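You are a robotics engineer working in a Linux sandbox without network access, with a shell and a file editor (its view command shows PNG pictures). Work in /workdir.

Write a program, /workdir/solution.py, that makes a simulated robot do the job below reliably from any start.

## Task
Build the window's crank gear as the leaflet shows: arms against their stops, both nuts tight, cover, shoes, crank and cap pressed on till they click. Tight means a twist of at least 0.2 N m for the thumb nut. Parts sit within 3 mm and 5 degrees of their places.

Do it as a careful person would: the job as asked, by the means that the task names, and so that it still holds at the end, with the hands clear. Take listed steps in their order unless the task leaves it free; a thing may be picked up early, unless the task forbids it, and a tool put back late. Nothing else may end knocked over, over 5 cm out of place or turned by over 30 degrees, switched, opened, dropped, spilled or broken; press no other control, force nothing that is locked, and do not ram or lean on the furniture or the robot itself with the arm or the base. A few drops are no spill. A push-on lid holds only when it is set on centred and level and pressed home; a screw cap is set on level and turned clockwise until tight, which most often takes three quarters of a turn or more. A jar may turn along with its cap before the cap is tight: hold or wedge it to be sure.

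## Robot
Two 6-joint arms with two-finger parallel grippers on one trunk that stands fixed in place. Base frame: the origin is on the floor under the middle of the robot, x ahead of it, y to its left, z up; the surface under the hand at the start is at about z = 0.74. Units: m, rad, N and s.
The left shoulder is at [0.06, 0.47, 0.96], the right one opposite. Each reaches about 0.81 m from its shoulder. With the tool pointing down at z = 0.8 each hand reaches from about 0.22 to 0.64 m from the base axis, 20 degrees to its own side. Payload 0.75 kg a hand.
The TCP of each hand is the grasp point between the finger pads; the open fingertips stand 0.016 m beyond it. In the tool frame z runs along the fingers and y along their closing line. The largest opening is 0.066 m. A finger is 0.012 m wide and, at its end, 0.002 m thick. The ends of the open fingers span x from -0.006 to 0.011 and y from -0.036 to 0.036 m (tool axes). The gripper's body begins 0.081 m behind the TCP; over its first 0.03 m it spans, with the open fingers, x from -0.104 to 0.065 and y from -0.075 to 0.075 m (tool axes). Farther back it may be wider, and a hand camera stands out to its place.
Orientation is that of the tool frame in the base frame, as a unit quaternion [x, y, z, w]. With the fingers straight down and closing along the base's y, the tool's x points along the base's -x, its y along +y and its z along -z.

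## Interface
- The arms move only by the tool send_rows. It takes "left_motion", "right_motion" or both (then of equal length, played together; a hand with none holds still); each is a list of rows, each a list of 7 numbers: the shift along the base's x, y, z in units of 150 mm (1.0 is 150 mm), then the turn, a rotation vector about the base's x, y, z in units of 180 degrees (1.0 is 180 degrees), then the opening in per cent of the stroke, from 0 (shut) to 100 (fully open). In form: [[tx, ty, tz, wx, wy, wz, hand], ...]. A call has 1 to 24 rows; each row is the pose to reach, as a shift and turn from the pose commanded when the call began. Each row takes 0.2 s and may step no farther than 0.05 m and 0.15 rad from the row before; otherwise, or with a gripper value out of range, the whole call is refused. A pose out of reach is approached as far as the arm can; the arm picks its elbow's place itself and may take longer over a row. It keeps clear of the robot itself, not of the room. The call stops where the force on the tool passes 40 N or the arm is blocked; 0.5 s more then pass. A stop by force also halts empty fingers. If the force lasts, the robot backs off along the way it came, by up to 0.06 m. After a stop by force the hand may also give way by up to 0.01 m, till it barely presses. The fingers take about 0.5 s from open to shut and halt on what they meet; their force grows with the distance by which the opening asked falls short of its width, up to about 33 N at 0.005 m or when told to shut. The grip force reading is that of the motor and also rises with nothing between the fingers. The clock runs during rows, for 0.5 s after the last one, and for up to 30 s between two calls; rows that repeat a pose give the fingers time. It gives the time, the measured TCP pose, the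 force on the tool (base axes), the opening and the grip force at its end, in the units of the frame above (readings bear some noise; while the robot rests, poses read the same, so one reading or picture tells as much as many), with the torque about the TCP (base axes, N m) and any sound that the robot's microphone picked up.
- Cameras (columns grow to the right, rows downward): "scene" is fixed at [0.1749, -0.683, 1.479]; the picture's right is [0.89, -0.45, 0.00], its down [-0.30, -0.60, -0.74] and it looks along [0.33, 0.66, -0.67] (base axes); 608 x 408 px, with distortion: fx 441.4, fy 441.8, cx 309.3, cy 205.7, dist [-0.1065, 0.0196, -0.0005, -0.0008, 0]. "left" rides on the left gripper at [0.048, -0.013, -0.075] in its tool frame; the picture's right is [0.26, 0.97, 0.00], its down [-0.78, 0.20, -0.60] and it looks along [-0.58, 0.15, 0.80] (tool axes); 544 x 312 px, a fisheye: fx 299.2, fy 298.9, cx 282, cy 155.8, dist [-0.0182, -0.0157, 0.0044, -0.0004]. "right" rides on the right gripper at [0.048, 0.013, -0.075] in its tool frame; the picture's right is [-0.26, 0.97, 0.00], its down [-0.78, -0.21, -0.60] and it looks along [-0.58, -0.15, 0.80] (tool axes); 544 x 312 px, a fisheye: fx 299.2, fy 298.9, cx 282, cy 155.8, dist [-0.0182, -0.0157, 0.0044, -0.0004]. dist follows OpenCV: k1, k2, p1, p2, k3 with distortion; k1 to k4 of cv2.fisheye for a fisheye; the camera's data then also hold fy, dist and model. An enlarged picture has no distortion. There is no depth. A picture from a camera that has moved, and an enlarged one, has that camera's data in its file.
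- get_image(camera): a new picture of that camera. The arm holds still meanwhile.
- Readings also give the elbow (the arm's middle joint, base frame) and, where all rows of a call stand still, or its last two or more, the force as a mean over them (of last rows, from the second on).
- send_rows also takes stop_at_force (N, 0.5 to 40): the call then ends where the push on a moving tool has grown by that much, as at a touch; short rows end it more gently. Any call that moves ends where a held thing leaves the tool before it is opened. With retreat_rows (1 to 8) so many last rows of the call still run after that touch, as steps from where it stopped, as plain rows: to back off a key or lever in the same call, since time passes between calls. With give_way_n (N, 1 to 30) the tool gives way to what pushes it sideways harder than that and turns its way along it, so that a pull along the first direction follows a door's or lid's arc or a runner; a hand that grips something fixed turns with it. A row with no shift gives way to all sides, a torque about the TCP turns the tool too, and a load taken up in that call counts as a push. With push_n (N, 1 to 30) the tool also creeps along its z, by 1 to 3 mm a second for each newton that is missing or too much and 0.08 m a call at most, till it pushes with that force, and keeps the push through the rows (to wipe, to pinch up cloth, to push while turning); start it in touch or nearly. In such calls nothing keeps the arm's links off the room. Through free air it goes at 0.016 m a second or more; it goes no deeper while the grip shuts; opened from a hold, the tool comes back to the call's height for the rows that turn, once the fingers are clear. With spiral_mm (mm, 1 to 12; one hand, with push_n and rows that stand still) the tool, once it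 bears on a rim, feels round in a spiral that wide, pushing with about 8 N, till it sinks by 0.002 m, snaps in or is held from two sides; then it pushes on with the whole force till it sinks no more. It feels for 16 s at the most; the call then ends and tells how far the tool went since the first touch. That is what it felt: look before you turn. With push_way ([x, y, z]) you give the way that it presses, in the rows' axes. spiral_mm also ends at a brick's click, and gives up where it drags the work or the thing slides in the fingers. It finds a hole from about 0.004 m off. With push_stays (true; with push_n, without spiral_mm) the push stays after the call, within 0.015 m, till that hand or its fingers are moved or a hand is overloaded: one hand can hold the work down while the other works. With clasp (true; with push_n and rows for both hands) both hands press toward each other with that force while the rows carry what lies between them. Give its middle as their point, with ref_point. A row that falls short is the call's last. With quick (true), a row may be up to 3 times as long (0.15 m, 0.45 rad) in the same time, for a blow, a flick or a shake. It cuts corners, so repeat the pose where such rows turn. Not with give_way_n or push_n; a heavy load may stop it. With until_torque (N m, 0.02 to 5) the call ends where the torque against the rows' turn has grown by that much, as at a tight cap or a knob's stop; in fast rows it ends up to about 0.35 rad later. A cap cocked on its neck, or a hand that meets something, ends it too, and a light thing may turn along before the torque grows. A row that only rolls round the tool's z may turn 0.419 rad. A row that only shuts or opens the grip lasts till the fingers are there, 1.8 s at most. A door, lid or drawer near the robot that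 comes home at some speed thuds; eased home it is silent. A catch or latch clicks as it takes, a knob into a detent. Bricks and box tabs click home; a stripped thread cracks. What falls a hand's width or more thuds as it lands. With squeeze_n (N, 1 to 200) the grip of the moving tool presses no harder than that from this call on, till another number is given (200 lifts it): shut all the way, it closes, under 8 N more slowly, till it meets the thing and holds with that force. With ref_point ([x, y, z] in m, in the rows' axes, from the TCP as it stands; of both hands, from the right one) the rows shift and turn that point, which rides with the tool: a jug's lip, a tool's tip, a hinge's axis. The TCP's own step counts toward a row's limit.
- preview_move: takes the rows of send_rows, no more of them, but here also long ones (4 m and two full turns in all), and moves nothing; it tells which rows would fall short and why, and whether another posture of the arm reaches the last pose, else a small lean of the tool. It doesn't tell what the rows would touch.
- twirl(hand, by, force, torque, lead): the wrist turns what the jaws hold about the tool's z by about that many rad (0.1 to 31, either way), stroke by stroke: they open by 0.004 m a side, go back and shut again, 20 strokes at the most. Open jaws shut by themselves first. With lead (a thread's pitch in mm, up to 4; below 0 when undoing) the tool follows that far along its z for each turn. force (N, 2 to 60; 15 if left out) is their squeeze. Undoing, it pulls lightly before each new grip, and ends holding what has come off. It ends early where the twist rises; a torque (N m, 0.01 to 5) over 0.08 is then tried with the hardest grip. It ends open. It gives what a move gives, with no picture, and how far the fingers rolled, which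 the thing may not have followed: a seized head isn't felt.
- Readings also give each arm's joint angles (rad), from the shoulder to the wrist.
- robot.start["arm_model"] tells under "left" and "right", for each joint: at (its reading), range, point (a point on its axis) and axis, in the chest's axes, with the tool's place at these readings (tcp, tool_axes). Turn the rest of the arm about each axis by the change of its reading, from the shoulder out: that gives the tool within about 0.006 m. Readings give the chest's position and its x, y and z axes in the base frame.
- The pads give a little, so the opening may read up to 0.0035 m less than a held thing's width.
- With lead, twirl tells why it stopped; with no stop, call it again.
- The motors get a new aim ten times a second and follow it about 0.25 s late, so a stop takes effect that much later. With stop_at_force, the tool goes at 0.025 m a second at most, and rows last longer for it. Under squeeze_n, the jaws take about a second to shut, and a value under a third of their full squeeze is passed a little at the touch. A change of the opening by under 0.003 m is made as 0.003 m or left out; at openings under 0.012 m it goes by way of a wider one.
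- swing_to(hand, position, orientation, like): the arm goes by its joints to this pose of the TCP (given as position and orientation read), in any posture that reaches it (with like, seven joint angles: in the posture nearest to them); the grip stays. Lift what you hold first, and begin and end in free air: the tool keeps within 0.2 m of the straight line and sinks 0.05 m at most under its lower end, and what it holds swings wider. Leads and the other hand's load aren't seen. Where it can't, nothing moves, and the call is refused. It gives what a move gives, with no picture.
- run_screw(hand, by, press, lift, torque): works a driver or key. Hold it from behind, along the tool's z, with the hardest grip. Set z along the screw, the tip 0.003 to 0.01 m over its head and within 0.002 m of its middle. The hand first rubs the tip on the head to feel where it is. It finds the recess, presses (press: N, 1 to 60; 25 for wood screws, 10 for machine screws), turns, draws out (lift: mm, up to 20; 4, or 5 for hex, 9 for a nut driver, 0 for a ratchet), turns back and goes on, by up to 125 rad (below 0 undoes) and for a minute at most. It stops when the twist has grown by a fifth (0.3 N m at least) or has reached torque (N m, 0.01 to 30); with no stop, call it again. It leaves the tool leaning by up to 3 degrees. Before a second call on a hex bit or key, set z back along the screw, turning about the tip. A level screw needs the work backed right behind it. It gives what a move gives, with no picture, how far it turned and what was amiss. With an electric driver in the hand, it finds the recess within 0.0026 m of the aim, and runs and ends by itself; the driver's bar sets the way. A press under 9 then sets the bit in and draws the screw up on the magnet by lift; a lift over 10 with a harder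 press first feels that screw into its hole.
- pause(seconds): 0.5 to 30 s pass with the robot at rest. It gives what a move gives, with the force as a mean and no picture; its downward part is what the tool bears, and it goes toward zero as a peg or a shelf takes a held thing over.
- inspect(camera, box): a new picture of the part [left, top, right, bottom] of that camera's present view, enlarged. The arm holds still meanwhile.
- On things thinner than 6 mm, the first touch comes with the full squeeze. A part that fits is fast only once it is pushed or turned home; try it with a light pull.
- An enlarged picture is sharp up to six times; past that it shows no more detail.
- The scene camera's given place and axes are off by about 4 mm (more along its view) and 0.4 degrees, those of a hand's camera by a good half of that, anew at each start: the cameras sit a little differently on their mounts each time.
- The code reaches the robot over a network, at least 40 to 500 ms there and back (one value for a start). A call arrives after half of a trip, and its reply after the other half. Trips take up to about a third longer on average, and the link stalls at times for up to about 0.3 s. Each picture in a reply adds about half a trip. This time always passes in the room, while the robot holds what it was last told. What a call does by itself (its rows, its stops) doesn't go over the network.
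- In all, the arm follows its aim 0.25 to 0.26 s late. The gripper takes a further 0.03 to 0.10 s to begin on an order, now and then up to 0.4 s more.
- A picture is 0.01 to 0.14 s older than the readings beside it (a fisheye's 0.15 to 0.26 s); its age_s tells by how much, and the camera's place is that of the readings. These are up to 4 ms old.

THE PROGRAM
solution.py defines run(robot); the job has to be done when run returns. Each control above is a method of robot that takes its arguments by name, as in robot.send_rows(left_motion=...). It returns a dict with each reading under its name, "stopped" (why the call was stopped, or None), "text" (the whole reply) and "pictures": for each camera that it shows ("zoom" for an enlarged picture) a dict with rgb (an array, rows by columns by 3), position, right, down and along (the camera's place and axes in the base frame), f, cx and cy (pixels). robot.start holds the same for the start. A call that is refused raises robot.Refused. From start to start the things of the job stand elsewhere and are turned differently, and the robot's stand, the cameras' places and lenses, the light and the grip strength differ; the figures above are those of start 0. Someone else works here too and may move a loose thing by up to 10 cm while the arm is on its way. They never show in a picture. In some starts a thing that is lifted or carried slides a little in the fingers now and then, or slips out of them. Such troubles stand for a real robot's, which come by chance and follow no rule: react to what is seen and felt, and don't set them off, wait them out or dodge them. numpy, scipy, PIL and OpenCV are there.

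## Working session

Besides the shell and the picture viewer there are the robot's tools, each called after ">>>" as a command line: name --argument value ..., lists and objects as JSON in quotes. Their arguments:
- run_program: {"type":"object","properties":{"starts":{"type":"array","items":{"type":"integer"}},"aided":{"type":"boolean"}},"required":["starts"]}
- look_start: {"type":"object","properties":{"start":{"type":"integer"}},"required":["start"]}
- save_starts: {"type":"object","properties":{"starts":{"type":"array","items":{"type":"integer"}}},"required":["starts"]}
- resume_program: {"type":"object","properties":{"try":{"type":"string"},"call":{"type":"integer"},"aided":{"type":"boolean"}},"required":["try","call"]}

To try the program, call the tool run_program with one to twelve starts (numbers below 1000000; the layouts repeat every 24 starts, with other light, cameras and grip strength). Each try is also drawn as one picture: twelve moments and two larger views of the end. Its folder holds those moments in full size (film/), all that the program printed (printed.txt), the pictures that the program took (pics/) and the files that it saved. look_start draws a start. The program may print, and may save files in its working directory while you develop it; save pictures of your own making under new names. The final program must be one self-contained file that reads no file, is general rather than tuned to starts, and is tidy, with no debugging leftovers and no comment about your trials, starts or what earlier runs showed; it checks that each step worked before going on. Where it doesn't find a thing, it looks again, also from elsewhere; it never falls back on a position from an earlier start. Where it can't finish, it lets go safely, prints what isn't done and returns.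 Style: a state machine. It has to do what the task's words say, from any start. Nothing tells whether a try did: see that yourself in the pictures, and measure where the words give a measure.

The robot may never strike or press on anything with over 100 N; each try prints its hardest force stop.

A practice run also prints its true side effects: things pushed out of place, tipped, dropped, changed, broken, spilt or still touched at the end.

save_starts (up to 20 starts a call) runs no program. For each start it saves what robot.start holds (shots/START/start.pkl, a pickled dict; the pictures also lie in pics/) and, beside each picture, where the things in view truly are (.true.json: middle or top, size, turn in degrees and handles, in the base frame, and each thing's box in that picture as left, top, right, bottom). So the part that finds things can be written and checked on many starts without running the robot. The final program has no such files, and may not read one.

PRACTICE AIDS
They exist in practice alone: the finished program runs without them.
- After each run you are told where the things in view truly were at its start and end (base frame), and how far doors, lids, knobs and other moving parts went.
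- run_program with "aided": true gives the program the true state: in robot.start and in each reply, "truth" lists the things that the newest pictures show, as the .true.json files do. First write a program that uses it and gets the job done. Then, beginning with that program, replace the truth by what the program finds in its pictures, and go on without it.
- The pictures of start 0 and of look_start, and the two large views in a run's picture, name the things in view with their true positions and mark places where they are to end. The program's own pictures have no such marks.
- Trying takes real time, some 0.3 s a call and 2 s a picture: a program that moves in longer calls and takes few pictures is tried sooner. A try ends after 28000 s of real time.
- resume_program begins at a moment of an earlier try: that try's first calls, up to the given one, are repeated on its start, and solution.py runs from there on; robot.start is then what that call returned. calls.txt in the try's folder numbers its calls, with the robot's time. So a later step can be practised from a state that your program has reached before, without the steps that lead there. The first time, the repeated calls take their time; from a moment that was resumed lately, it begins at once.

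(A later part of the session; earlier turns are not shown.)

```bash
cd /workdir && ls && wc -l src/* dev/*
```

```text
dev
pics
runs
shots
solution.py
src
start0
    85 src/a_head.py
   204 src/b_solids.py
   113 src/c_shapes.py
   104 src/d_camera.py
    96 src/e_fit.py
   275 src/f_arm.py
   137 src/g_survey.py
   216 src/h_plan.py
   104 src/i_cell.py
   256 src/j_handling.py
   113 src/k_job.py
     7 dev/a_tmp.py
    33 dev/base0.py
    29 dev/base1.py
    33 dev/cam0.py
    15 dev/close.py
    24 dev/dims.pkl
    45 dev/dims.py
    32 dev/errfit.py
    48 dev/fingerfit.py
    54 dev/fit2.py
    41 dev/fit3.py
    21 dev/fit4.py
    67 dev/fitdims.py
   402 dev/handcal.pkl
    36 dev/handcal.py
    33 dev/kin0.py
    24 dev/lib.py
     9 dev/mk.py
    32 dev/mock.py
    14 dev/mont.py
    64 dev/rec.py
    29 dev/run_grasps.py
    21 dev/see.py
    25 dev/t_cal.py
    19 dev/t_route.py
    19 dev/t_survey.py
    17 dev/t_sv2.py
  2896 total
```

```bash
cd /workdir && cat src/a_head.py src/b_solids.py src/c_shapes.py
```

```text
"""Builds the window crank gear of the leaflet with two arms."""
import functools
import itertools

import cv2
import numpy as np
from scipy.linalg import block_diag
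from scipy.spatial import ConvexHull
from scipy.spatial.transform import Rotation

MM = 1e-3
TABLE = 0.74
MAT = 0.7 * MM                          # so much of a thing's foot is hidden in the mat
UP = np.array([0.0, 0.0, 1.0])


# ---------------------------------------------------------------- frames

def rot_x(a):
    c, s = np.cos(a), np.sin(a)
    return np.array([[1, 0, 0], [0, c, -s], [0, s, c]])


def rot_y(a):
    c, s = np.cos(a), np.sin(a)
    return np.array([[c, 0, s], [0, 1, 0], [-s, 0, c]])


def rot_z(a):
    c, s = np.cos(a), np.sin(a)
    return np.array([[c, -s, 0], [s, c, 0], [0, 0, 1]])


def rot(vector):
    return cv2.Rodrigues(np.asarray(vector, float))[0]


def rotvec(matrix):
    return Rotation.from_matrix(matrix).as_rotvec()


def frame(place=(0, 0, 0), axes=None):
    T = np.eye(4)
    T[:3, 3] = place
    if axes is not None:
        T[:3, :3] = axes
    return T


def inverse(T):
    return frame(-T[:3, :3].T @ T[:3, 3], T[:3, :3].T)


def carry(T, points):
    return np.asarray(points, float) @ T[:3, :3].T + T[:3, 3]


def nudged(T, twist):
    """T shifted by twist[:3] and turned about its own origin by twist[3:], in its parent's axes."""
    return frame(T[:3, 3] + twist[:3], rot(twist[3:]) @ T[:3, :3])


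def gap(A, B):
    """The twist that takes B to A."""
    return np.r_[A[:3, 3] - B[:3, 3], rotvec(A[:3, :3] @ B[:3, :3].T)]


def raised(T, height):
    return frame(T[:3, 3] + UP * height, T[:3, :3])


def yaw_of(T):
    return np.arctan2(T[1, 0], T[0, 0])


def wrap(angle, period=2 * np.pi):
    return (angle + period / 2) % period - period / 2


def norm(v):
    return np.linalg.norm(v, axis=-1)


def unit(v):
    return v / (norm(v)[..., None] + 1e-12)


# ---------------------------------------------------------------- solids

SPACING = 1.37 * MM


def spread(length, least=1):
    count = max(least, int(length / SPACING + 0.5))
    return (np.arange(count) + 0.5) / count


def circle_edge(x, y, z, radius):
    a = 2 * np.pi * spread(2 * np.pi * radius, 16)
    c, s, zero = np.cos(a), np.sin(a), 0 * a
    return np.c_[x + radius * c, y + radius * s, z + zero], np.c_[-s, c, zero]


def line_edge(a, b):
    a, b = np.asarray(a, float), np.asarray(b, float)
    t = spread(norm(b - a))[:, None]
    return a + t * (b - a), unit(b - a) + 0 * t


def corner_angles(outline):
    d = unit(np.roll(outline, -1, 0) - outline)
    return np.arccos(np.clip((d * np.roll(d, 1, 0)).sum(1), -1, 1))


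class Profile:
    """Signed distance to a flat outline with round holes, kept as a grid."""

    def __init__(self, outline, holes=()):
        self.outline, self.holes, self.grid = outline, holes, None

    def draw(self):
        self.low = self.outline.min(0) - 6 * MM
        span = self.outline.max(0) + 6 * MM - self.low
        self.cell = max(0.1 * MM, np.sqrt(span.prod() / 3e5))
        mask = np.zeros((span / self.cell).astype(int)[::-1] + 1, np.uint8)
        cv2.fillPoly(mask, [np.round((self.outline - self.low) / self.cell * 16).astype(np.int32)], 1, shift=4)
        for x, y, r in self.holes:
            centre = np.round((np.array([x, y]) - self.low) / self.cell * 16).astype(int)
            cv2.circle(mask, tuple(map(int, centre)), int(r / self.cell * 16), 0, -1, shift=4)
        outside, inside = (cv2.distanceTransform(m, cv2.DIST_L2, 5) for m in (1 - mask, mask))
        self.grid = (outside - np.maximum(inside - 1, 0)) * self.cell

    def distance(self, u, v):
        if self.grid is None:
            self.draw()
        i, j = (v - self.low[1]) / self.cell, (u - self.low[0]) / self.cell
        ci, cj = np.clip(i, 0, self.grid.shape[0] - 1), np.clip(j, 0, self.grid.shape[1] - 1)
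        return self.grid[(ci + 0.5).astype(int), (cj + 0.5).astype(int)] + np.hypot(i - ci, j - cj) * self.cell


class Prism:
    """An anticlockwise outline (mm) with round holes, drawn out along z and chamfered at the top."""

    def __init__(self, outline, z0, z1, holes=(), chamfer=0):
        self.outline, self.chamfer = np.array(outline, float) * MM, chamfer * MM
        self.z0, self.z1, self.holes = z0 * MM, z1 * MM, np.array(holes, float).reshape(-1, 3) * MM
        self.low, self.high = np.r_[self.outline.min(0), self.z0], np.r_[self.outline.max(0), self.z1]
        self.profile = Profile(self.outline, self.holes)
        edges = []
        for a, b, bend in zip(self.outline, np.roll(self.outline, -1, 0), corner_angles(self.outline)):
            edges += [line_edge([*a, z], [*b, z]) for z in (self.z0, self.z1 - self.chamfer)]
            if chamfer:
                along = self.chamfer * unit(b - a)
                inward = np.array([-along[1], along[0]])
                edges.append(line_edge([*(a + inward + along), self.z1], [*(b + inward - along), self.z1]))
            if bend > 1.2 and z1 - z0 > 3:
                edges.append(line_edge([*a, self.z0], [*a, self.z1 - self.chamfer]))
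        edges += [circle_edge(x, y, z, r) for x, y, r in self.holes for z in (self.z0, self.z1)]
        self.creases = [np.vstack(e) for e in zip(*edges)]

    def distance(self, X):
        a = self.profile.distance(X[..., 0], X[..., 1])
        b = np.maximum(self.z0 - X[..., 2], X[..., 2] - self.z1)
        square = np.minimum(np.maximum(a, b), 0) + np.hypot(np.maximum(a, 0), np.maximum(b, 0))
        return np.maximum(square, (a + X[..., 2] - self.z1 + self.chamfer) / np.sqrt(2))

    def edges(self, eye):
        return self.creases


class Lathe:
    """A section of (radius, z) corners (mm), turned about an upright axis."""

    def __init__(self, section, x=0, y=0):
        self.section, self.centre = np.array(section, float) * MM, np.array([x, y, 0]) * MM
        r, z = self.section.T
        self.low = self.centre + [-r.max(), -r.max(), z.min()]
        self.high = self.centre + [r.max(), r.max(), z.max()]
        self.profile = Profile(np.c_[np.where(r > 0, r, -r.max()), z])
        edges = [circle_edge(*self.centre[:2], b, a)
                 for a, b, bend in zip(r, z, corner_angles(self.section)) if a > 0 and bend > 0.6]
        self.creases = [np.vstack(e) for e in zip(*edges)]

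    def distance(self, X):
        return self.profile.distance(np.hypot(X[..., 0] - self.centre[0], X[..., 1] - self.centre[1]), X[..., 2])

    def edges(self, eye):
        """Creases, and the lines along which the walls turn away from the eye."""
        edges, eye = [self.creases], eye - self.centre
        away, bearing = np.hypot(*eye[:2]), np.arctan2(eye[1], eye[0])
        for (r0, z0), (r1, z1) in zip(self.section[:-1], self.section[1:]):
            if z1 - z0 > 0.9 * MM:
                cosine = (r0 + (r1 - r0) / (z1 - z0) * (eye[2] - z0)) / (away + 1e-9)
                for side in (1, -1) if abs(cosine) < 0.95 else ():
                    a = bearing + side * np.arccos(cosine)
                    out = np.array([np.cos(a), np.sin(a), 0])
                    edges.append(line_edge(self.centre + r0 * out + z0 * UP, self.centre + r1 * out + z1 * UP))
        return [np.vstack(e) for e in zip(*edges)]


class Hull:
    """A convex body that hides things but is not itself looked for."""

    def __init__(self, corners):
        corners = np.array(corners, float)
        self.planes, self.low, self.high = ConvexHull(corners).equations, corners.min(0), corners.max(0)

    def distance(self, X):
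        return (X @ self.planes[:, :3].T + self.planes[:, 3]).max(-1)


class Wire:
    """Straight edges (mm) that hide nothing."""

    def __init__(self, lines):
        lines = np.array(lines, float) * MM
        self.low, self.high = lines.min((0, 1)), lines.max((0, 1))
        self.creases = [np.vstack(e) for e in zip(*(line_edge(a, b) for a, b in lines))]

    def distance(self, X):
        return np.ones(X.shape[:-1])

    def edges(self, eye):
        return self.creases


class Shape:
    def __init__(self, *solids):
        self.solids = solids
        self.low, self.high = np.min([s.low for s in solids], 0), np.max([s.high for s in solids], 0)
        self.middle = (self.low + self.high) / 2
        self.radius = norm(self.high - self.middle)

    def distance(self, X):
        return np.min([s.distance(X) for s in self.solids], 0)

    def cloud(self):
        """Points that fill the shape."""
        ticks = [a + (b - a) * spread((b - a) * 0.8, 2) for a, b in zip(self.low, self.high)]
        grid = np.stack(np.meshgrid(*ticks), -1).reshape(-1, 3)
        return grid[self.distance(grid) < 0]

    def edges(self, eye):
        return [np.vstack(e) for e in zip(*(s.edges(eye) for s in self.solids))]

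    def hides(self, X, eye):
        """Which of the points X this shape hides from the eye, all in its own frame."""
        way = eye - X
        way[np.abs(way) < 1e-9] = 1e-9
        hidden = np.zeros(len(X), bool)
        for solid in self.solids:
            a, b = (solid.low - X) / way, (solid.high - X) / way
            near, far = np.maximum(np.minimum(a, b).max(1), 0), np.minimum(np.maximum(a, b).min(1), 1)
            hit = np.flatnonzero((far >= near) & ~hidden)
            if len(hit):
                t = near[hit, None] + (far - near)[hit, None] * np.linspace(0, 1, 20) ** 1.5
                hidden[hit] = solid.distance(X[hit, None] + t[..., None] * way[hit, None]).min(1) < -0.12 * MM
        return hidden


def box(x0, x1, y0, y1):
    return [(x0, y0), (x1, y0), (x1, y1), (x0, y1)]


def chamfered(*corners):
    """A section from corners (radius, z) and (radius, z, chamfer)."""
    section, points = [], np.array([corner[:2] for corner in corners], float)
    for corner, point, *sides in zip(corners, points, np.roll(points, 1, 0), np.roll(points, -1, 0)):
        section += [point + corner[2] * unit(side - point) for side in sides] if corner[2:] else [point]
    return section


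def rod(radius, z0, z1, *chamfer):
    return chamfered((0, z0), (radius, z0), (radius, z1, *chamfer), (0, z1))


def tooth(angle, flank):
    """The outline of a gear tooth whose flank is given as (radius, half width) corners."""
    corners = [(r, -w, 0) for r, w in flank] + [(r, w, 0) for r, w in flank[::-1]]
    return [tuple(c[:2]) for c in np.array(corners) @ rot_z(np.radians(angle)).T]


def arc(radius, first, last, count):
    return [(radius * np.cos(a), radius * np.sin(a)) for a in np.radians(np.linspace(first, last, count))]


def thinned(points, most):
    return points[np.linspace(0, len(points) - 1, min(most, len(points))).astype(int)]


# ---------------------------------------------------------------- the kit (mm, each thing's foot at z = 0)

PIVOT, POST, BORE, STOP = (24.4, 14), (66, -24), (-20.8, -22.7), (122, 2.2)
ARM_PIN = 110.1
PLATE_TOP = 22


def jig_shape():
    solids = [Prism(box(-150, 150, -49.1, 50.7), 0, 12),
              Prism(box(-81.8, 81.8, -42, 43.8), 12, PLATE_TOP, [(*BORE, 8.7)])]
    for s in (1, -1):
        solids += [Lathe(rod(3.95, PLATE_TOP, 45.5, 0.8), s * PIVOT[0], PIVOT[1]),
                   Lathe(rod(7.95, PLATE_TOP, 41.2), s * POST[0], POST[1]),
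                   Lathe(rod(3.9, 41.2, 58, 0.8), s * POST[0], POST[1]),
                   Prism(box(*sorted([s * 118.1, s * 147.9]), -5.9, 35.7), 12, 23.5),
                   Lathe(rod(2.9, 23.5, 32.9, 0.6), s * STOP[0], STOP[1]),
                   Lathe(rod(4.05, 12, 12.8), s * 125.1, -29.5)]
    return Shape(*solids)


def arm_shape():
    teeth = [tooth(185.65 + 22.5 * k, [(20.2, 2.25), (24, 1.75), (26.3, 0.78)]) for k in range(-5, 5)]
    edge = [(17, -10.2), (114.5, -7), (118, -5.5), (119.5, -2)]
    return Shape(Prism(sum(teeth, []) + arc(20.3, 290, 420, 14), 0, 8, [(0, 0, 8)]),
                 Prism(edge + [(x, -y) for x, y in edge[::-1]], 0, 4.1),
                 Prism(box(18.3, 85.1, -4, 4), 4.1, 9.2, (), 1.1), Lathe(rod(2.8, 4.1, 13.3, 0.6), ARM_PIN, 0))


def spindle_shape():
    teeth = [tooth(45 * k, [(8.3, 1.55), (12, 1.9), (14.5, 0.7)]) for k in range(8)]
    return Shape(Lathe([(0, 0), (3, 0), (4, 1), (4, 11.3), (0, 11.3)]), Prism(sum(teeth, []), 11.3, 19),
                 Lathe(rod(4.95, 19, 72, 1)))


def plate_shape():
    holes = [(s * x, y, 4.5) for x, y in (PIVOT, POST) for s in (1, -1)] + [(*BORE, 8.25)]
    return Shape(Prism(box(-84.1, 84.1, -41.1, 23.1), 0, 4.8, holes), Prism(box(2.5, 39.4, -21.5, -15.3), 4.8, 16.7))


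def crank_shape():
    return Shape(Lathe(rod(12.1, 0, 14.2)), Lathe(rod(4, 14.2, 21, 0.7)),
                 Prism([(9, -7), (66.7, -5.1), (66.7, 5.1), (9, 7)], 0.4, 7.6),
                 Lathe([(0, 7.6), (3.85, 7.6), (4.15, 11.3), (8.5, 23.6), (7.8, 26.8), (5.7, 29.5), (0, 30.5)], 60.3, 0))


def on_side(way):
    """The crank lying on its hub's rim and its knob."""
    return frame([0, 0, 11.6 * MM], rot_y(np.radians(5.3)) @ rot_x(way * np.radians(85.5)))


def turned(*corners):
    return Shape(Lathe(chamfered(*corners)))


class Kind:
    """A sort of part. It looks the same again after a turn by its period (0: after any turn)."""

    def __init__(self, name, shape, colour, count=1, period=0.0, rests=()):
        self.name, self.shape, self.colour, self.count, self.period = name, shape, np.array(colour), count, period
        self.rests = [frame(), *rests]


WHOLE = 2 * np.pi
JIG = Kind("jig", jig_shape(), (150, 130, 110), period=WHOLE)
BEARING = Kind("bearing", turned((4.4, 0), (8, 0, 0.5), (8, 12, 0.45), (4.4, 12, 0.9)), (85, 50, 24))
BUSHING = Kind("bushing", turned((4.45, 0), (10.8, 0), (10.8, 2), (7.5, 2), (7.5, 17.5, 0.4), (4.45, 17.5)),
               (135, 132, 118), 2)
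LEVER = Kind("toothed arm", arm_shape(), (135, 135, 135), 2, WHOLE)
RING = Kind("spacer ring", turned((8.1, 0), (13, 0, 0.45), (13, 8, 0.45), (8.1, 8, 0.4)), (45, 45, 45), 2)
SPINDLE = Kind("spindle", spindle_shape(), (62, 64, 58), period=WHOLE / 8)
PLATE = Kind("top plate", plate_shape(), (145, 146, 146), period=WHOLE)
NUT = Kind("thumb nut", turned((4.5, 0), (8, 0), (8, 4.2), (12.45, 4.2), (12.45, 14), (4.5, 14)), (140, 108, 32), 2)
COLLAR = Kind("collar", turned((5.4, 0), (7.75, 0, 0.9), (7.75, 5.3), (11.85, 5.3), (11.85, 13.9), (5.4, 13.9)),
              (135, 54, 45))
SHOE = Kind("shoe", turned((0, 0), (9, 0), (9, 13, 1), (0, 13)), (59, 97, 143), 2)
COVER = Kind("cover", Shape(Prism(box(-83.9, 83.9, -40.9, 18.1), 0, 24, [(*BORE, 6.3)])), (180, 184, 180), period=WHOLE)
CRANK = Kind("crank", crank_shape(), (140, 143, 140), period=WHOLE, rests=[on_side(1), on_side(-1)])
CAP = Kind("cap", turned((0, 0), (11, 0), (11, 9.9), (6.5, 11.7), (0, 12.5)), (88, 90, 98))
KINDS = [COVER, PLATE, LEVER, CRANK, SPINDLE, NUT, COLLAR, RING, CAP, BUSHING, SHOE, BEARING]


def finger_shape(opening):
    """Both fingers and their carriage in the tool's frame."""
    corners = np.array([(-1.6, -0.4, 16.5), (6.2, -0.4, 16.5), (-1.6, 2.5, 16.5), (6.2, 2.5, 16.5), (-28, 6.8, -56),
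                        (33, 6.8, -56), (-25, 22, -42), (30, 22, -42), (-30, 22, -76), (33, 22, -76)]) * MM
    return Shape(*(Hull((corners + [0, opening / 2, 0]) * [1, s, 1]) for s in (1, -1)))


def finger_edges(opening):
    """The edges of the fingers' inner faces that the hand's camera sees against the table."""
    y = 496.5 * opening - 0.1
    return Shape(Wire([[(x0, s * (y + y0), z0), (x1, s * (y + y1), z1)] for s in (1, -1) for x0, y0, z0, x1, y1, z1
                       in [(-1.63, 0.15, 14.5, -15.93, 4.18, -25), (-0.1, 0, 16, 4.5, 0, 16)]]))


@functools.cache
def hand_points(opening):
    """Points on the fingers and on the body of the hand, in the tool's frame."""
    points = []
    for z in (16.5, 14, 11, 7, 2, -4, -11, -19, -28, -38, -48, -58):
        half, thick = 3.5 + 0.37 * (16.5 - z), np.interp(z, [-42, 2.5, 16.5], [22, 3.4, 2.3])
        for x, y, side in itertools.product(np.linspace(-half, half, 3 + int(half / 4)), (0, thick), (1, -1)):
            points.append((2.3 + x, side * (opening / 2 / MM + y), z))
    for low, high in [((-22, -78, -100), (22, 78, -76)), ((37, -24, -102), (65, 24, -75)), ((-132, -26, -150), (-68, 26, -92))]:
        grid = np.stack(np.meshgrid(*(np.linspace(a, b, 2 + int((b - a) / 11)) for a, b in zip(low, high))), -1)
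        points += [p for p in grid.reshape(-1, 3) if p[2] == high[2] or p[0] in (low[0], high[0])]
    return np.array(points) * MM


HAND_CORNERS = hand_points(0.066)[ConvexHull(hand_points(0.066)).vertices]
FINGER_POINTS = int((hand_points(0)[:, 2] > -0.06).sum())
```

```bash
cd /workdir && cat src/h_plan.py src/i_cell.py
```

```text
# ---------------------------------------------------------------- choosing grasps

LEANS = np.radians([-25, -10, 0, 10, 17, 24, 30, 35, 40, 45, 50])
NEVER = 1e3


class Grasp:
    """The tool's pose on a part, the part's width between the fingers, and a price for using it."""

    def __init__(self, kind, pose, width, play, price, firm=True):
        self.kind, self.pose, self.width, self.price, self.firm = kind, pose, width, price, firm
        self.opening, self.release = min(STROKE, width + 2 * play), min(STROKE, width + 2 * min(play, 0.004))
        self.leeway = np.array([1.5 if kind not in (LEVER, PLATE, COVER) else 4, 2.2, 1.4 if kind in (LEVER, RING, BEARING) else 2]) * MM
        self.points = np.vstack([hand_points(width), hand_points(self.opening)[:FINGER_POINTS]])

    def fits(self):
        return self.kind.shape.distance(carry(self.pose, hand_points(self.opening))).min() > -0.2 * MM


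def grasps_at(kind, x, y, floor, width, ways=None, play=6, price=0.0):
    """Grasps (mm) that close level through an upright line, along each way, the fingertips just above a floor."""
    found = []
    for heading in [0] if ways is None else [np.radians(way + side) for way in ways for side in (90, -90)]:
        for lean in LEANS:
            axes = attitude(heading, lean)
            below = (TOE @ axes.T)[2] - (hand_points(0)[:FINGER_POINTS] @ axes.T)[:, 2].min()
            pose = frame(np.array([x, y, floor]) * MM + below * UP - axes @ TOE, axes)
            found.append(Grasp(kind, pose, width * MM, play * MM, price + ((lean - 0.15) / 0.6) ** 2 + (lean < 0)))
    return found


def knob_grasps():
    """Grasps along the crank on its knob, by which it can be tipped upright."""
    found = []
    for heading, lean in itertools.product((np.pi / 2, -np.pi / 2), np.radians(np.arange(-60, 61, 7.5))):
        axes = attitude(heading, lean)
        pose = frame(np.array([60.3, 0, 23.6]) * MM - axes @ (TOE - 4 * MM * UP), axes)
        found.append(Grasp(CRANK, pose, 17 * MM, 5 * MM, 2, firm=False))
    return found


@functools.cache
def grasps_of(kind):
    found = {
        BEARING: lambda: grasps_at(kind, 0, 0, 6.5, 16),
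        BUSHING: lambda: grasps_at(kind, 0, 0, 6, 15),
        LEVER: lambda: grasps_at(kind, 36, 0, 4.4, 8, [90], 4) + grasps_at(kind, 55, 0, 4.4, 8, [90], 4, 1)
        + grasps_at(kind, 75, 0, 4.4, 8, [90], 4, 2),
        RING: lambda: grasps_at(kind, 0, 0, 0.8, 25.9),
        SPINDLE: lambda: grasps_at(kind, 0, 0, 36, 9.9, np.arange(0, 22, 7.5)),
        PLATE: lambda: grasps_at(kind, 21, -18.4, 7, 6.2, [90]) + grasps_at(kind, 21, -18.4, 7, 37, [0], 4, 1),
        NUT: lambda: grasps_at(kind, 0, 0, 4, 24.9),
        COLLAR: lambda: grasps_at(kind, 0, 0, 5, 24),
        SHOE: lambda: grasps_at(kind, 0, 0, 3, 18),
        COVER: lambda: sum((grasps_at(kind, x, -11.4, 13, 59, [90], price=abs(x) / 20) for x in (-20, 0, 20)), []),
        CRANK: lambda: grasps_at(kind, 0, 0, 2.5, 24, [60, 75, 90, 105, 120]) + knob_grasps(),
        CAP: lambda: grasps_at(kind, 0, 0, 1.5, 22.2),
    }[kind]()
    return [grasp for grasp in found if grasp.fits]


def turns_of(kind):
    """The turns after which a part looks the same."""
    return np.array([frame(axes=rot_z(a)) for a in np.arange(0, WHOLE - 1e-3, kind.period or WHOLE / 48)])


class Terrain:
    """How high things stand on the table, grown sideways by several margins."""

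    MARGINS = ((1.5, NEVER), (3, 4), (6, 1), (10, 0.3))
    STAND = Shape(Prism(box(-278, -233, 7, 53), 0, 30))

    def __init__(self, jig, parts):
        self.jig = jig.pose
        points = np.vstack([carry(p.pose, p.kind.shape.cloud) for p in (jig, *parts)] + [carry(jig.pose, self.STAND.cloud)])
        points = points[np.argsort(points[:, 2])]
        heights = np.zeros(((BENCH[1] - BENCH[0]) / MM).astype(int) + 1, np.float32)
        heights[self.cells(points)] = points[:, 2] + 0.5 * MM
        self.heights = [cv2.dilate(heights, cv2.getStructuringElement(cv2.MORPH_ELLIPSE, (int(2 * margin) | 1,) * 2))
                        for margin, _ in self.MARGINS]
        self.wide = cv2.dilate(self.heights[-1], np.ones((21, 21)))

    @staticmethod
    def cells(points):
        spots = ((np.clip(points[..., :2], *BENCH) - BENCH[0]) / MM).astype(int)
        return spots[..., 0], spots[..., 1]

    def walls(self, points):
        """How high the stations on either side and the leaflet behind may stand at these points."""
        x, y, _ = np.moveaxis(carry(inverse(self.jig), points), -1, 0)
        sides = np.minimum(3 * (np.abs(x) - 0.31), np.where(y > -0.125, 0.12, 0.065)) * (y < 0.115)
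        return TABLE + np.maximum(np.maximum(sides, 2.5 * (y - 0.115)), 0)

    def ground(self, points):
        """The heights at which these points can be carried."""
        return np.clip(np.maximum(self.wide[self.cells(points)], self.walls(points)) + 0.018, TABLE + 0.035, TABLE + 0.14)

    def crowding(self, points):
        """A price for how near the points come to things."""
        cells, z = self.cells(points), points[..., 2]
        price = NEVER * ((z.min(-1) < TABLE - 0.5 * MM) | near_body(points))
        for heights, (_, toll) in zip(self.heights, self.MARGINS):
            price = np.maximum(price, toll * (z < heights[cells]).any(-1))
        return price + np.maximum(self.walls(points) - z, 0).max(-1) / 0.015


def strain(q):
    """A price for postures in which the arm moves unevenly or nears a joint's end."""
    price = (np.maximum(1.05 - q[..., 2], 0) / 0.27) ** 2 + (q[..., 3] / 1.3) ** 2 + (q[..., 5] / 2.3) ** 4
    return np.where(usable(q), price + (np.maximum(q[..., 2] - 2.2, 0) / 0.3) ** 2, NEVER)


def holds(arms, kind, pose, terrain, headroom=0.04, grasps=None):
    """For each arm and grasp, the price of holding a part at this pose, and the best turn of the part for it."""
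    grasps = grasps or grasps_of(kind)
    posed = pose @ turns_of(kind)
    tools = posed[:, None] @ np.array([g.pose for g in grasps])
    above = tools + headroom * np.outer([0, 0, 1, 0], [0, 0, 0, 1])
    prices = np.array([np.maximum(strain(arm.joints(tools)), 0.6 * strain(arm.joints(above))) for arm in arms])
    prices[:, tools[..., 2, 2] > -0.5] = NEVER
    for g, grasp in enumerate(grasps):
        open_to = np.flatnonzero(prices[:, :, g].min(0) < NEVER / 2)
        if len(open_to):
            T = tools[open_to, g]
            prices[:, open_to, g] += terrain.crowding(grasp.points @ np.swapaxes(T[:, :3, :3], 1, 2) + T[:, None, :3, 3])
    return prices.min(1), posed[prices.argmin(1)]


class Seat:
    """A part's place in the jig (mm, degrees) and how it gets there.

    The part begins to engage at mouth above its place, and the fingers can bring it down to drop above it.
    Its guide is the seat of the loose part that it goes onto, with the point on that part at which they first meet."""

    def __init__(self, kind, place, z, mouth, drop=0, yaw=0, guide=None):
        self.kind, self.pose = kind, frame(np.array([*place, z]) * MM, rot_z(np.radians(yaw)))
        self.mouth, self.drop, self.guide, self.part = mouth * MM, drop * MM, guide, None


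def mirrored(place):
    return -place[0], place[1]


def leaflet():
    """The seats of each step of the leaflet."""
    pivots, posts, pins = ((p, mirrored(p)) for p in (PIVOT, POST, (PIVOT[0] + ARM_PIN, PIVOT[1] - 1.5)))
    levers = [Seat(LEVER, pivots[0], 24, 15.5, yaw=0.3), Seat(LEVER, pivots[1], 24, 15.5, yaw=179.7)]
    spindle = Seat(SPINDLE, BORE, 12, 12, yaw=71.5)
    top = (spindle, (0, 0, 72))
    crank = Seat(CRANK, BORE, 72, 12, yaw=29, guide=top)
    return [[Seat(BEARING, BORE, 12, 10, 4), *(Seat(BUSHING, p, 22, 23.5) for p in pivots)],
            levers,
            [*(Seat(RING, p, 32, 7.5, 1) for p in pivots), spindle],
            [Seat(PLATE, (0, 0), 41.2, 16.8)],
            [*(Seat(NUT, p, 46, 12) for p in posts), Seat(COLLAR, BORE, 40.7, 43.3, guide=top)],
            [*(Seat(SHOE, p, 28, 9.3, guide=(lever, (ARM_PIN, 0, 13))) for p, lever in zip(pins, levers)),
             Seat(COVER, (0, 0), 46, 14, guide=top)],
            [crank],
            [Seat(CAP, BORE, 86, 7, guide=(crank, (0, 0, 21)))]]


class Move:
    """One carry: which arm takes the part by which grasp, and the part's pose before and after."""

    def __init__(self, arm, grasp, start, goal, price):
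        self.arm, self.grasp, self.start, self.goal, self.price = arm, grasp, start, goal, price


def best_move(arms, kind, start, goal, firm=False):
    """The cheapest carry between two results of holds."""
    grasps = grasps_of(kind)
    prices = start[0] + goal[0] + [g.price + NEVER * (firm and not g.firm) for g in grasps]
    best = np.unravel_index(prices.argmin(), prices.shape)
    return Move(arms[best[0]], grasps[best[1]], start[1][best], goal[1][best], prices[best])


def free_spots(part, terrain, most=60):
    """Poses on the mat in front of the jig where the part could be set down for a while."""
    kind, spots = part.kind, []
    rests = {0, int(np.argmax([rest[2, :3] @ part.pose[2, :3] for rest in kind.rests]))}
    yaws = np.arange(0, kind.period, np.pi / 8) if kind.period else [0]
    body = thinned(kind.shape.cloud, 200)
    for x, y, yaw, rest in itertools.product(np.arange(-0.21, 0.22, 0.021), np.arange(-0.23, -0.07, 0.02), yaws, rests):
        turned = frame(axes=rot_z(yaw)) @ kind.rests[rest]
        pose = terrain.jig @ frame([x, y, 0] - carry(turned, kind.shape.middle) * [1, 1, 0]) @ turned
        points = carry(pose, body)
        across, along, _ = carry(inverse(terrain.jig), points).T
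        if along.min() > -0.255 and np.abs(across).max() < 0.27 and not terrain.heights[-1][terrain.cells(points)].any():
            spots.append(pose)
    return [spots[i] for i in np.random.default_rng(0).permutation(len(spots))[:most]]


def route(arms, part, seat, terrain, detour=5):
    """The carries that take a part to its seat: one, or more with stops on the mat."""
    kind = part.kind
    start = holds(arms, kind, part.pose, terrain)
    goal = holds(arms, kind, raised(terrain.jig @ seat.pose, seat.drop), terrain, seat.mouth + 0.025)
    best = [best_move(arms, kind, start, goal, True)]
    detour *= 4 if kind is SPINDLE else 1

    def price(moves):
        return sum(move.price for move in moves) + detour * len(moves)

    if best[0].price > 1.5 * detour:
        stops = [holds(arms, kind, pose, terrain) for pose in free_spots(part, terrain)]
        firsts = [best_move(arms, kind, start, stop) for stop in stops]
        lasts = [best_move(arms, kind, stop, goal, True) for stop in stops]
        best = min([best, *map(list, zip(firsts, lasts))], key=price)
        if price(best) > 5 * detour:
            near, far = (np.argsort([m.price for m in moves])[:15] for moves in (firsts, lasts))
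            best = min([best, *([firsts[i], best_move(arms, kind, stops[i], stops[j]), lasts[j]] for i in near for j in far)],
                       key=price)
    return best, price(best)


# ---------------------------------------------------------------- the work cell

class Cell:
    """The two arms, the jig and the parts as last seen."""

    def __init__(self, robot):
        self.robot, self.jig, self.parts = robot, None, []
        self.arms = [Arm(robot, side) for side in ("left", "right")]
        self.busy, self.trained = None, set()
        self.phantoms = []

    def wake(self):
        for arm in self.arms:
            arm.wake()
            arm.park()

    def rest(self):
        if self.busy:
            self.busy.park()
        self.busy = None

    def engage(self, arm):
        """Makes room for this arm, and lets it learn its errors at its first turn."""
        if self.busy is not arm:
            self.rest()
            self.busy = arm
        if arm not in self.trained:
            self.train(arm)

    def bodies(self, *without):
        return [part.body for part in self.parts if part not in without]

    def terrain(self, *without):
        return Terrain(self.jig, [part for part in self.parts if part not in without])

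    def overview(self):
        """Enlarged pictures of the whole bench from the scene camera."""
        whole = View(self.robot.start["pictures"]["scene"])
        x, y = (np.linspace(a + 0.02, b - 0.02, 40) for a, b in BENCH.T)
        pixels = whole.project(np.stack([*np.meshgrid(x, y), np.full((40, 40), TABLE)], -1).reshape(-1, 3))
        pixels = pixels[whole.shows(pixels)]
        size = whole.size / np.clip(1 / (0.55 * MM * whole.scale_at(np.r_[BENCH.mean(0), TABLE])), 2, 6)
        views = []
        for tile in np.unique(((pixels - pixels.min(0)) / (0.9 * size)).astype(int), axis=0):
            low = np.clip(pixels.min(0) + (0.9 * tile - 0.05) * size, 0, whole.size - size)
            reply = self.robot.inspect(camera="scene", box=[int(c) for c in (*low, *(low + size))])
            views.append(View(reply["pictures"]["zoom"]))
        return Plan(views, BENCH)

    def find_jig(self, plan):
        found = recognise(plan, JIG)
        if not found or found[0].merit < 0.5:
            raise Setback("the jig is not to be seen")
        pose = found[0].pose
        self.jig = Part(JIG, frame([*pose[:2, 3], TABLE], rot_z(yaw_of(pose))))

    def missing(self, kind):
        return kind.count - sum(part.kind is kind for part in self.parts)

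    def find_parts(self, plan):
        """Adds the parts that are missing from the list and show in the plan, large ones and clear ones first."""
        for kinds, least in ((KINDS[:5], 0.55), (KINDS[5:], 0.55), (KINDS, 0.47)):
            for part in (self.jig, *self.parts):
                plan.erase(part)
            found = [part for kind in kinds if self.missing(kind) for part in recognise(plan, kind, self.may_lie)]
            for part in sorted(found, key=lambda p: -p.merit):
                if part.merit > least and self.missing(part.kind) and self.may_lie(part):
                    self.parts.append(part)

    def may_lie(self, part):
        """Whether a loose part could be there: at this station, and not where something else is."""
        x, y, _ = carry(inverse(self.jig.pose), part.middle)
        others = [self.jig, *self.parts, *(p for p in self.phantoms if p.kind is part.kind)]
        return abs(x) < 0.42 and y < 0.22 and not any(map(part.overlaps, others))

    def viewpoint(self, arm, place, distance, lean=0.2, swing=0.0, roll=0.0):
        """Joint readings at which the hand's camera has a place well in view from this far."""
        heading = np.arctan2(*(place - arm.shoulder[:3, 3])[1::-1]) + swing
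        for more in sorted(np.arange(-0.6, 0.9, 0.05), key=abs):
            axes = attitude(heading, lean + more) @ rot_z(roll)
            eye = frame(axes=axes) @ arm.eye()
            q = arm.joints(frame(place - distance * unit(eye[:3, 2] + 0.15 * eye[:3, 1]) - eye[:3, 3], axes))
            if usable(q) and 0.7 < q[2] < 2.45 and not near_body(arm.extent(q) - 0.01):
                return q
        return None

    def train(self, arm):
        """Shows the arm its own fingers, and the jig from several sides."""
        found = 0
        for aside, distance, lean, swing, roll, opening in [(0.02, 0.29, 0.1, 0, 0, 0.066), (0.04, 0.25, 0.3, 0.35, 0, 0.045),
                                                            (0, 0.26, 0.3, -0.4, 0.6, 0.03), (0.03, 0.25, 0.1, 0.1, -0.9, 0.066)]:
            q = self.viewpoint(arm, self.jig.pose[:3, 3] + [0, aside * arm.outward, 0.03], distance, lean, swing, roll)
            if q is not None:
                arm.travel(q, opening)
                view = arm.picture()
                view.blockers = []
                arm.sight(view, finger_edges(arm.width))
                view.blockers = [(finger_shape(arm.width), inverse(arm.eye()))]
                found += arm.sight(view, *self.jig.body, self.bodies()) is not None
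        if found < 2:
            raise Setback(f"the {arm.side} hand's camera does not find the jig")
        self.trained.add(arm)
```

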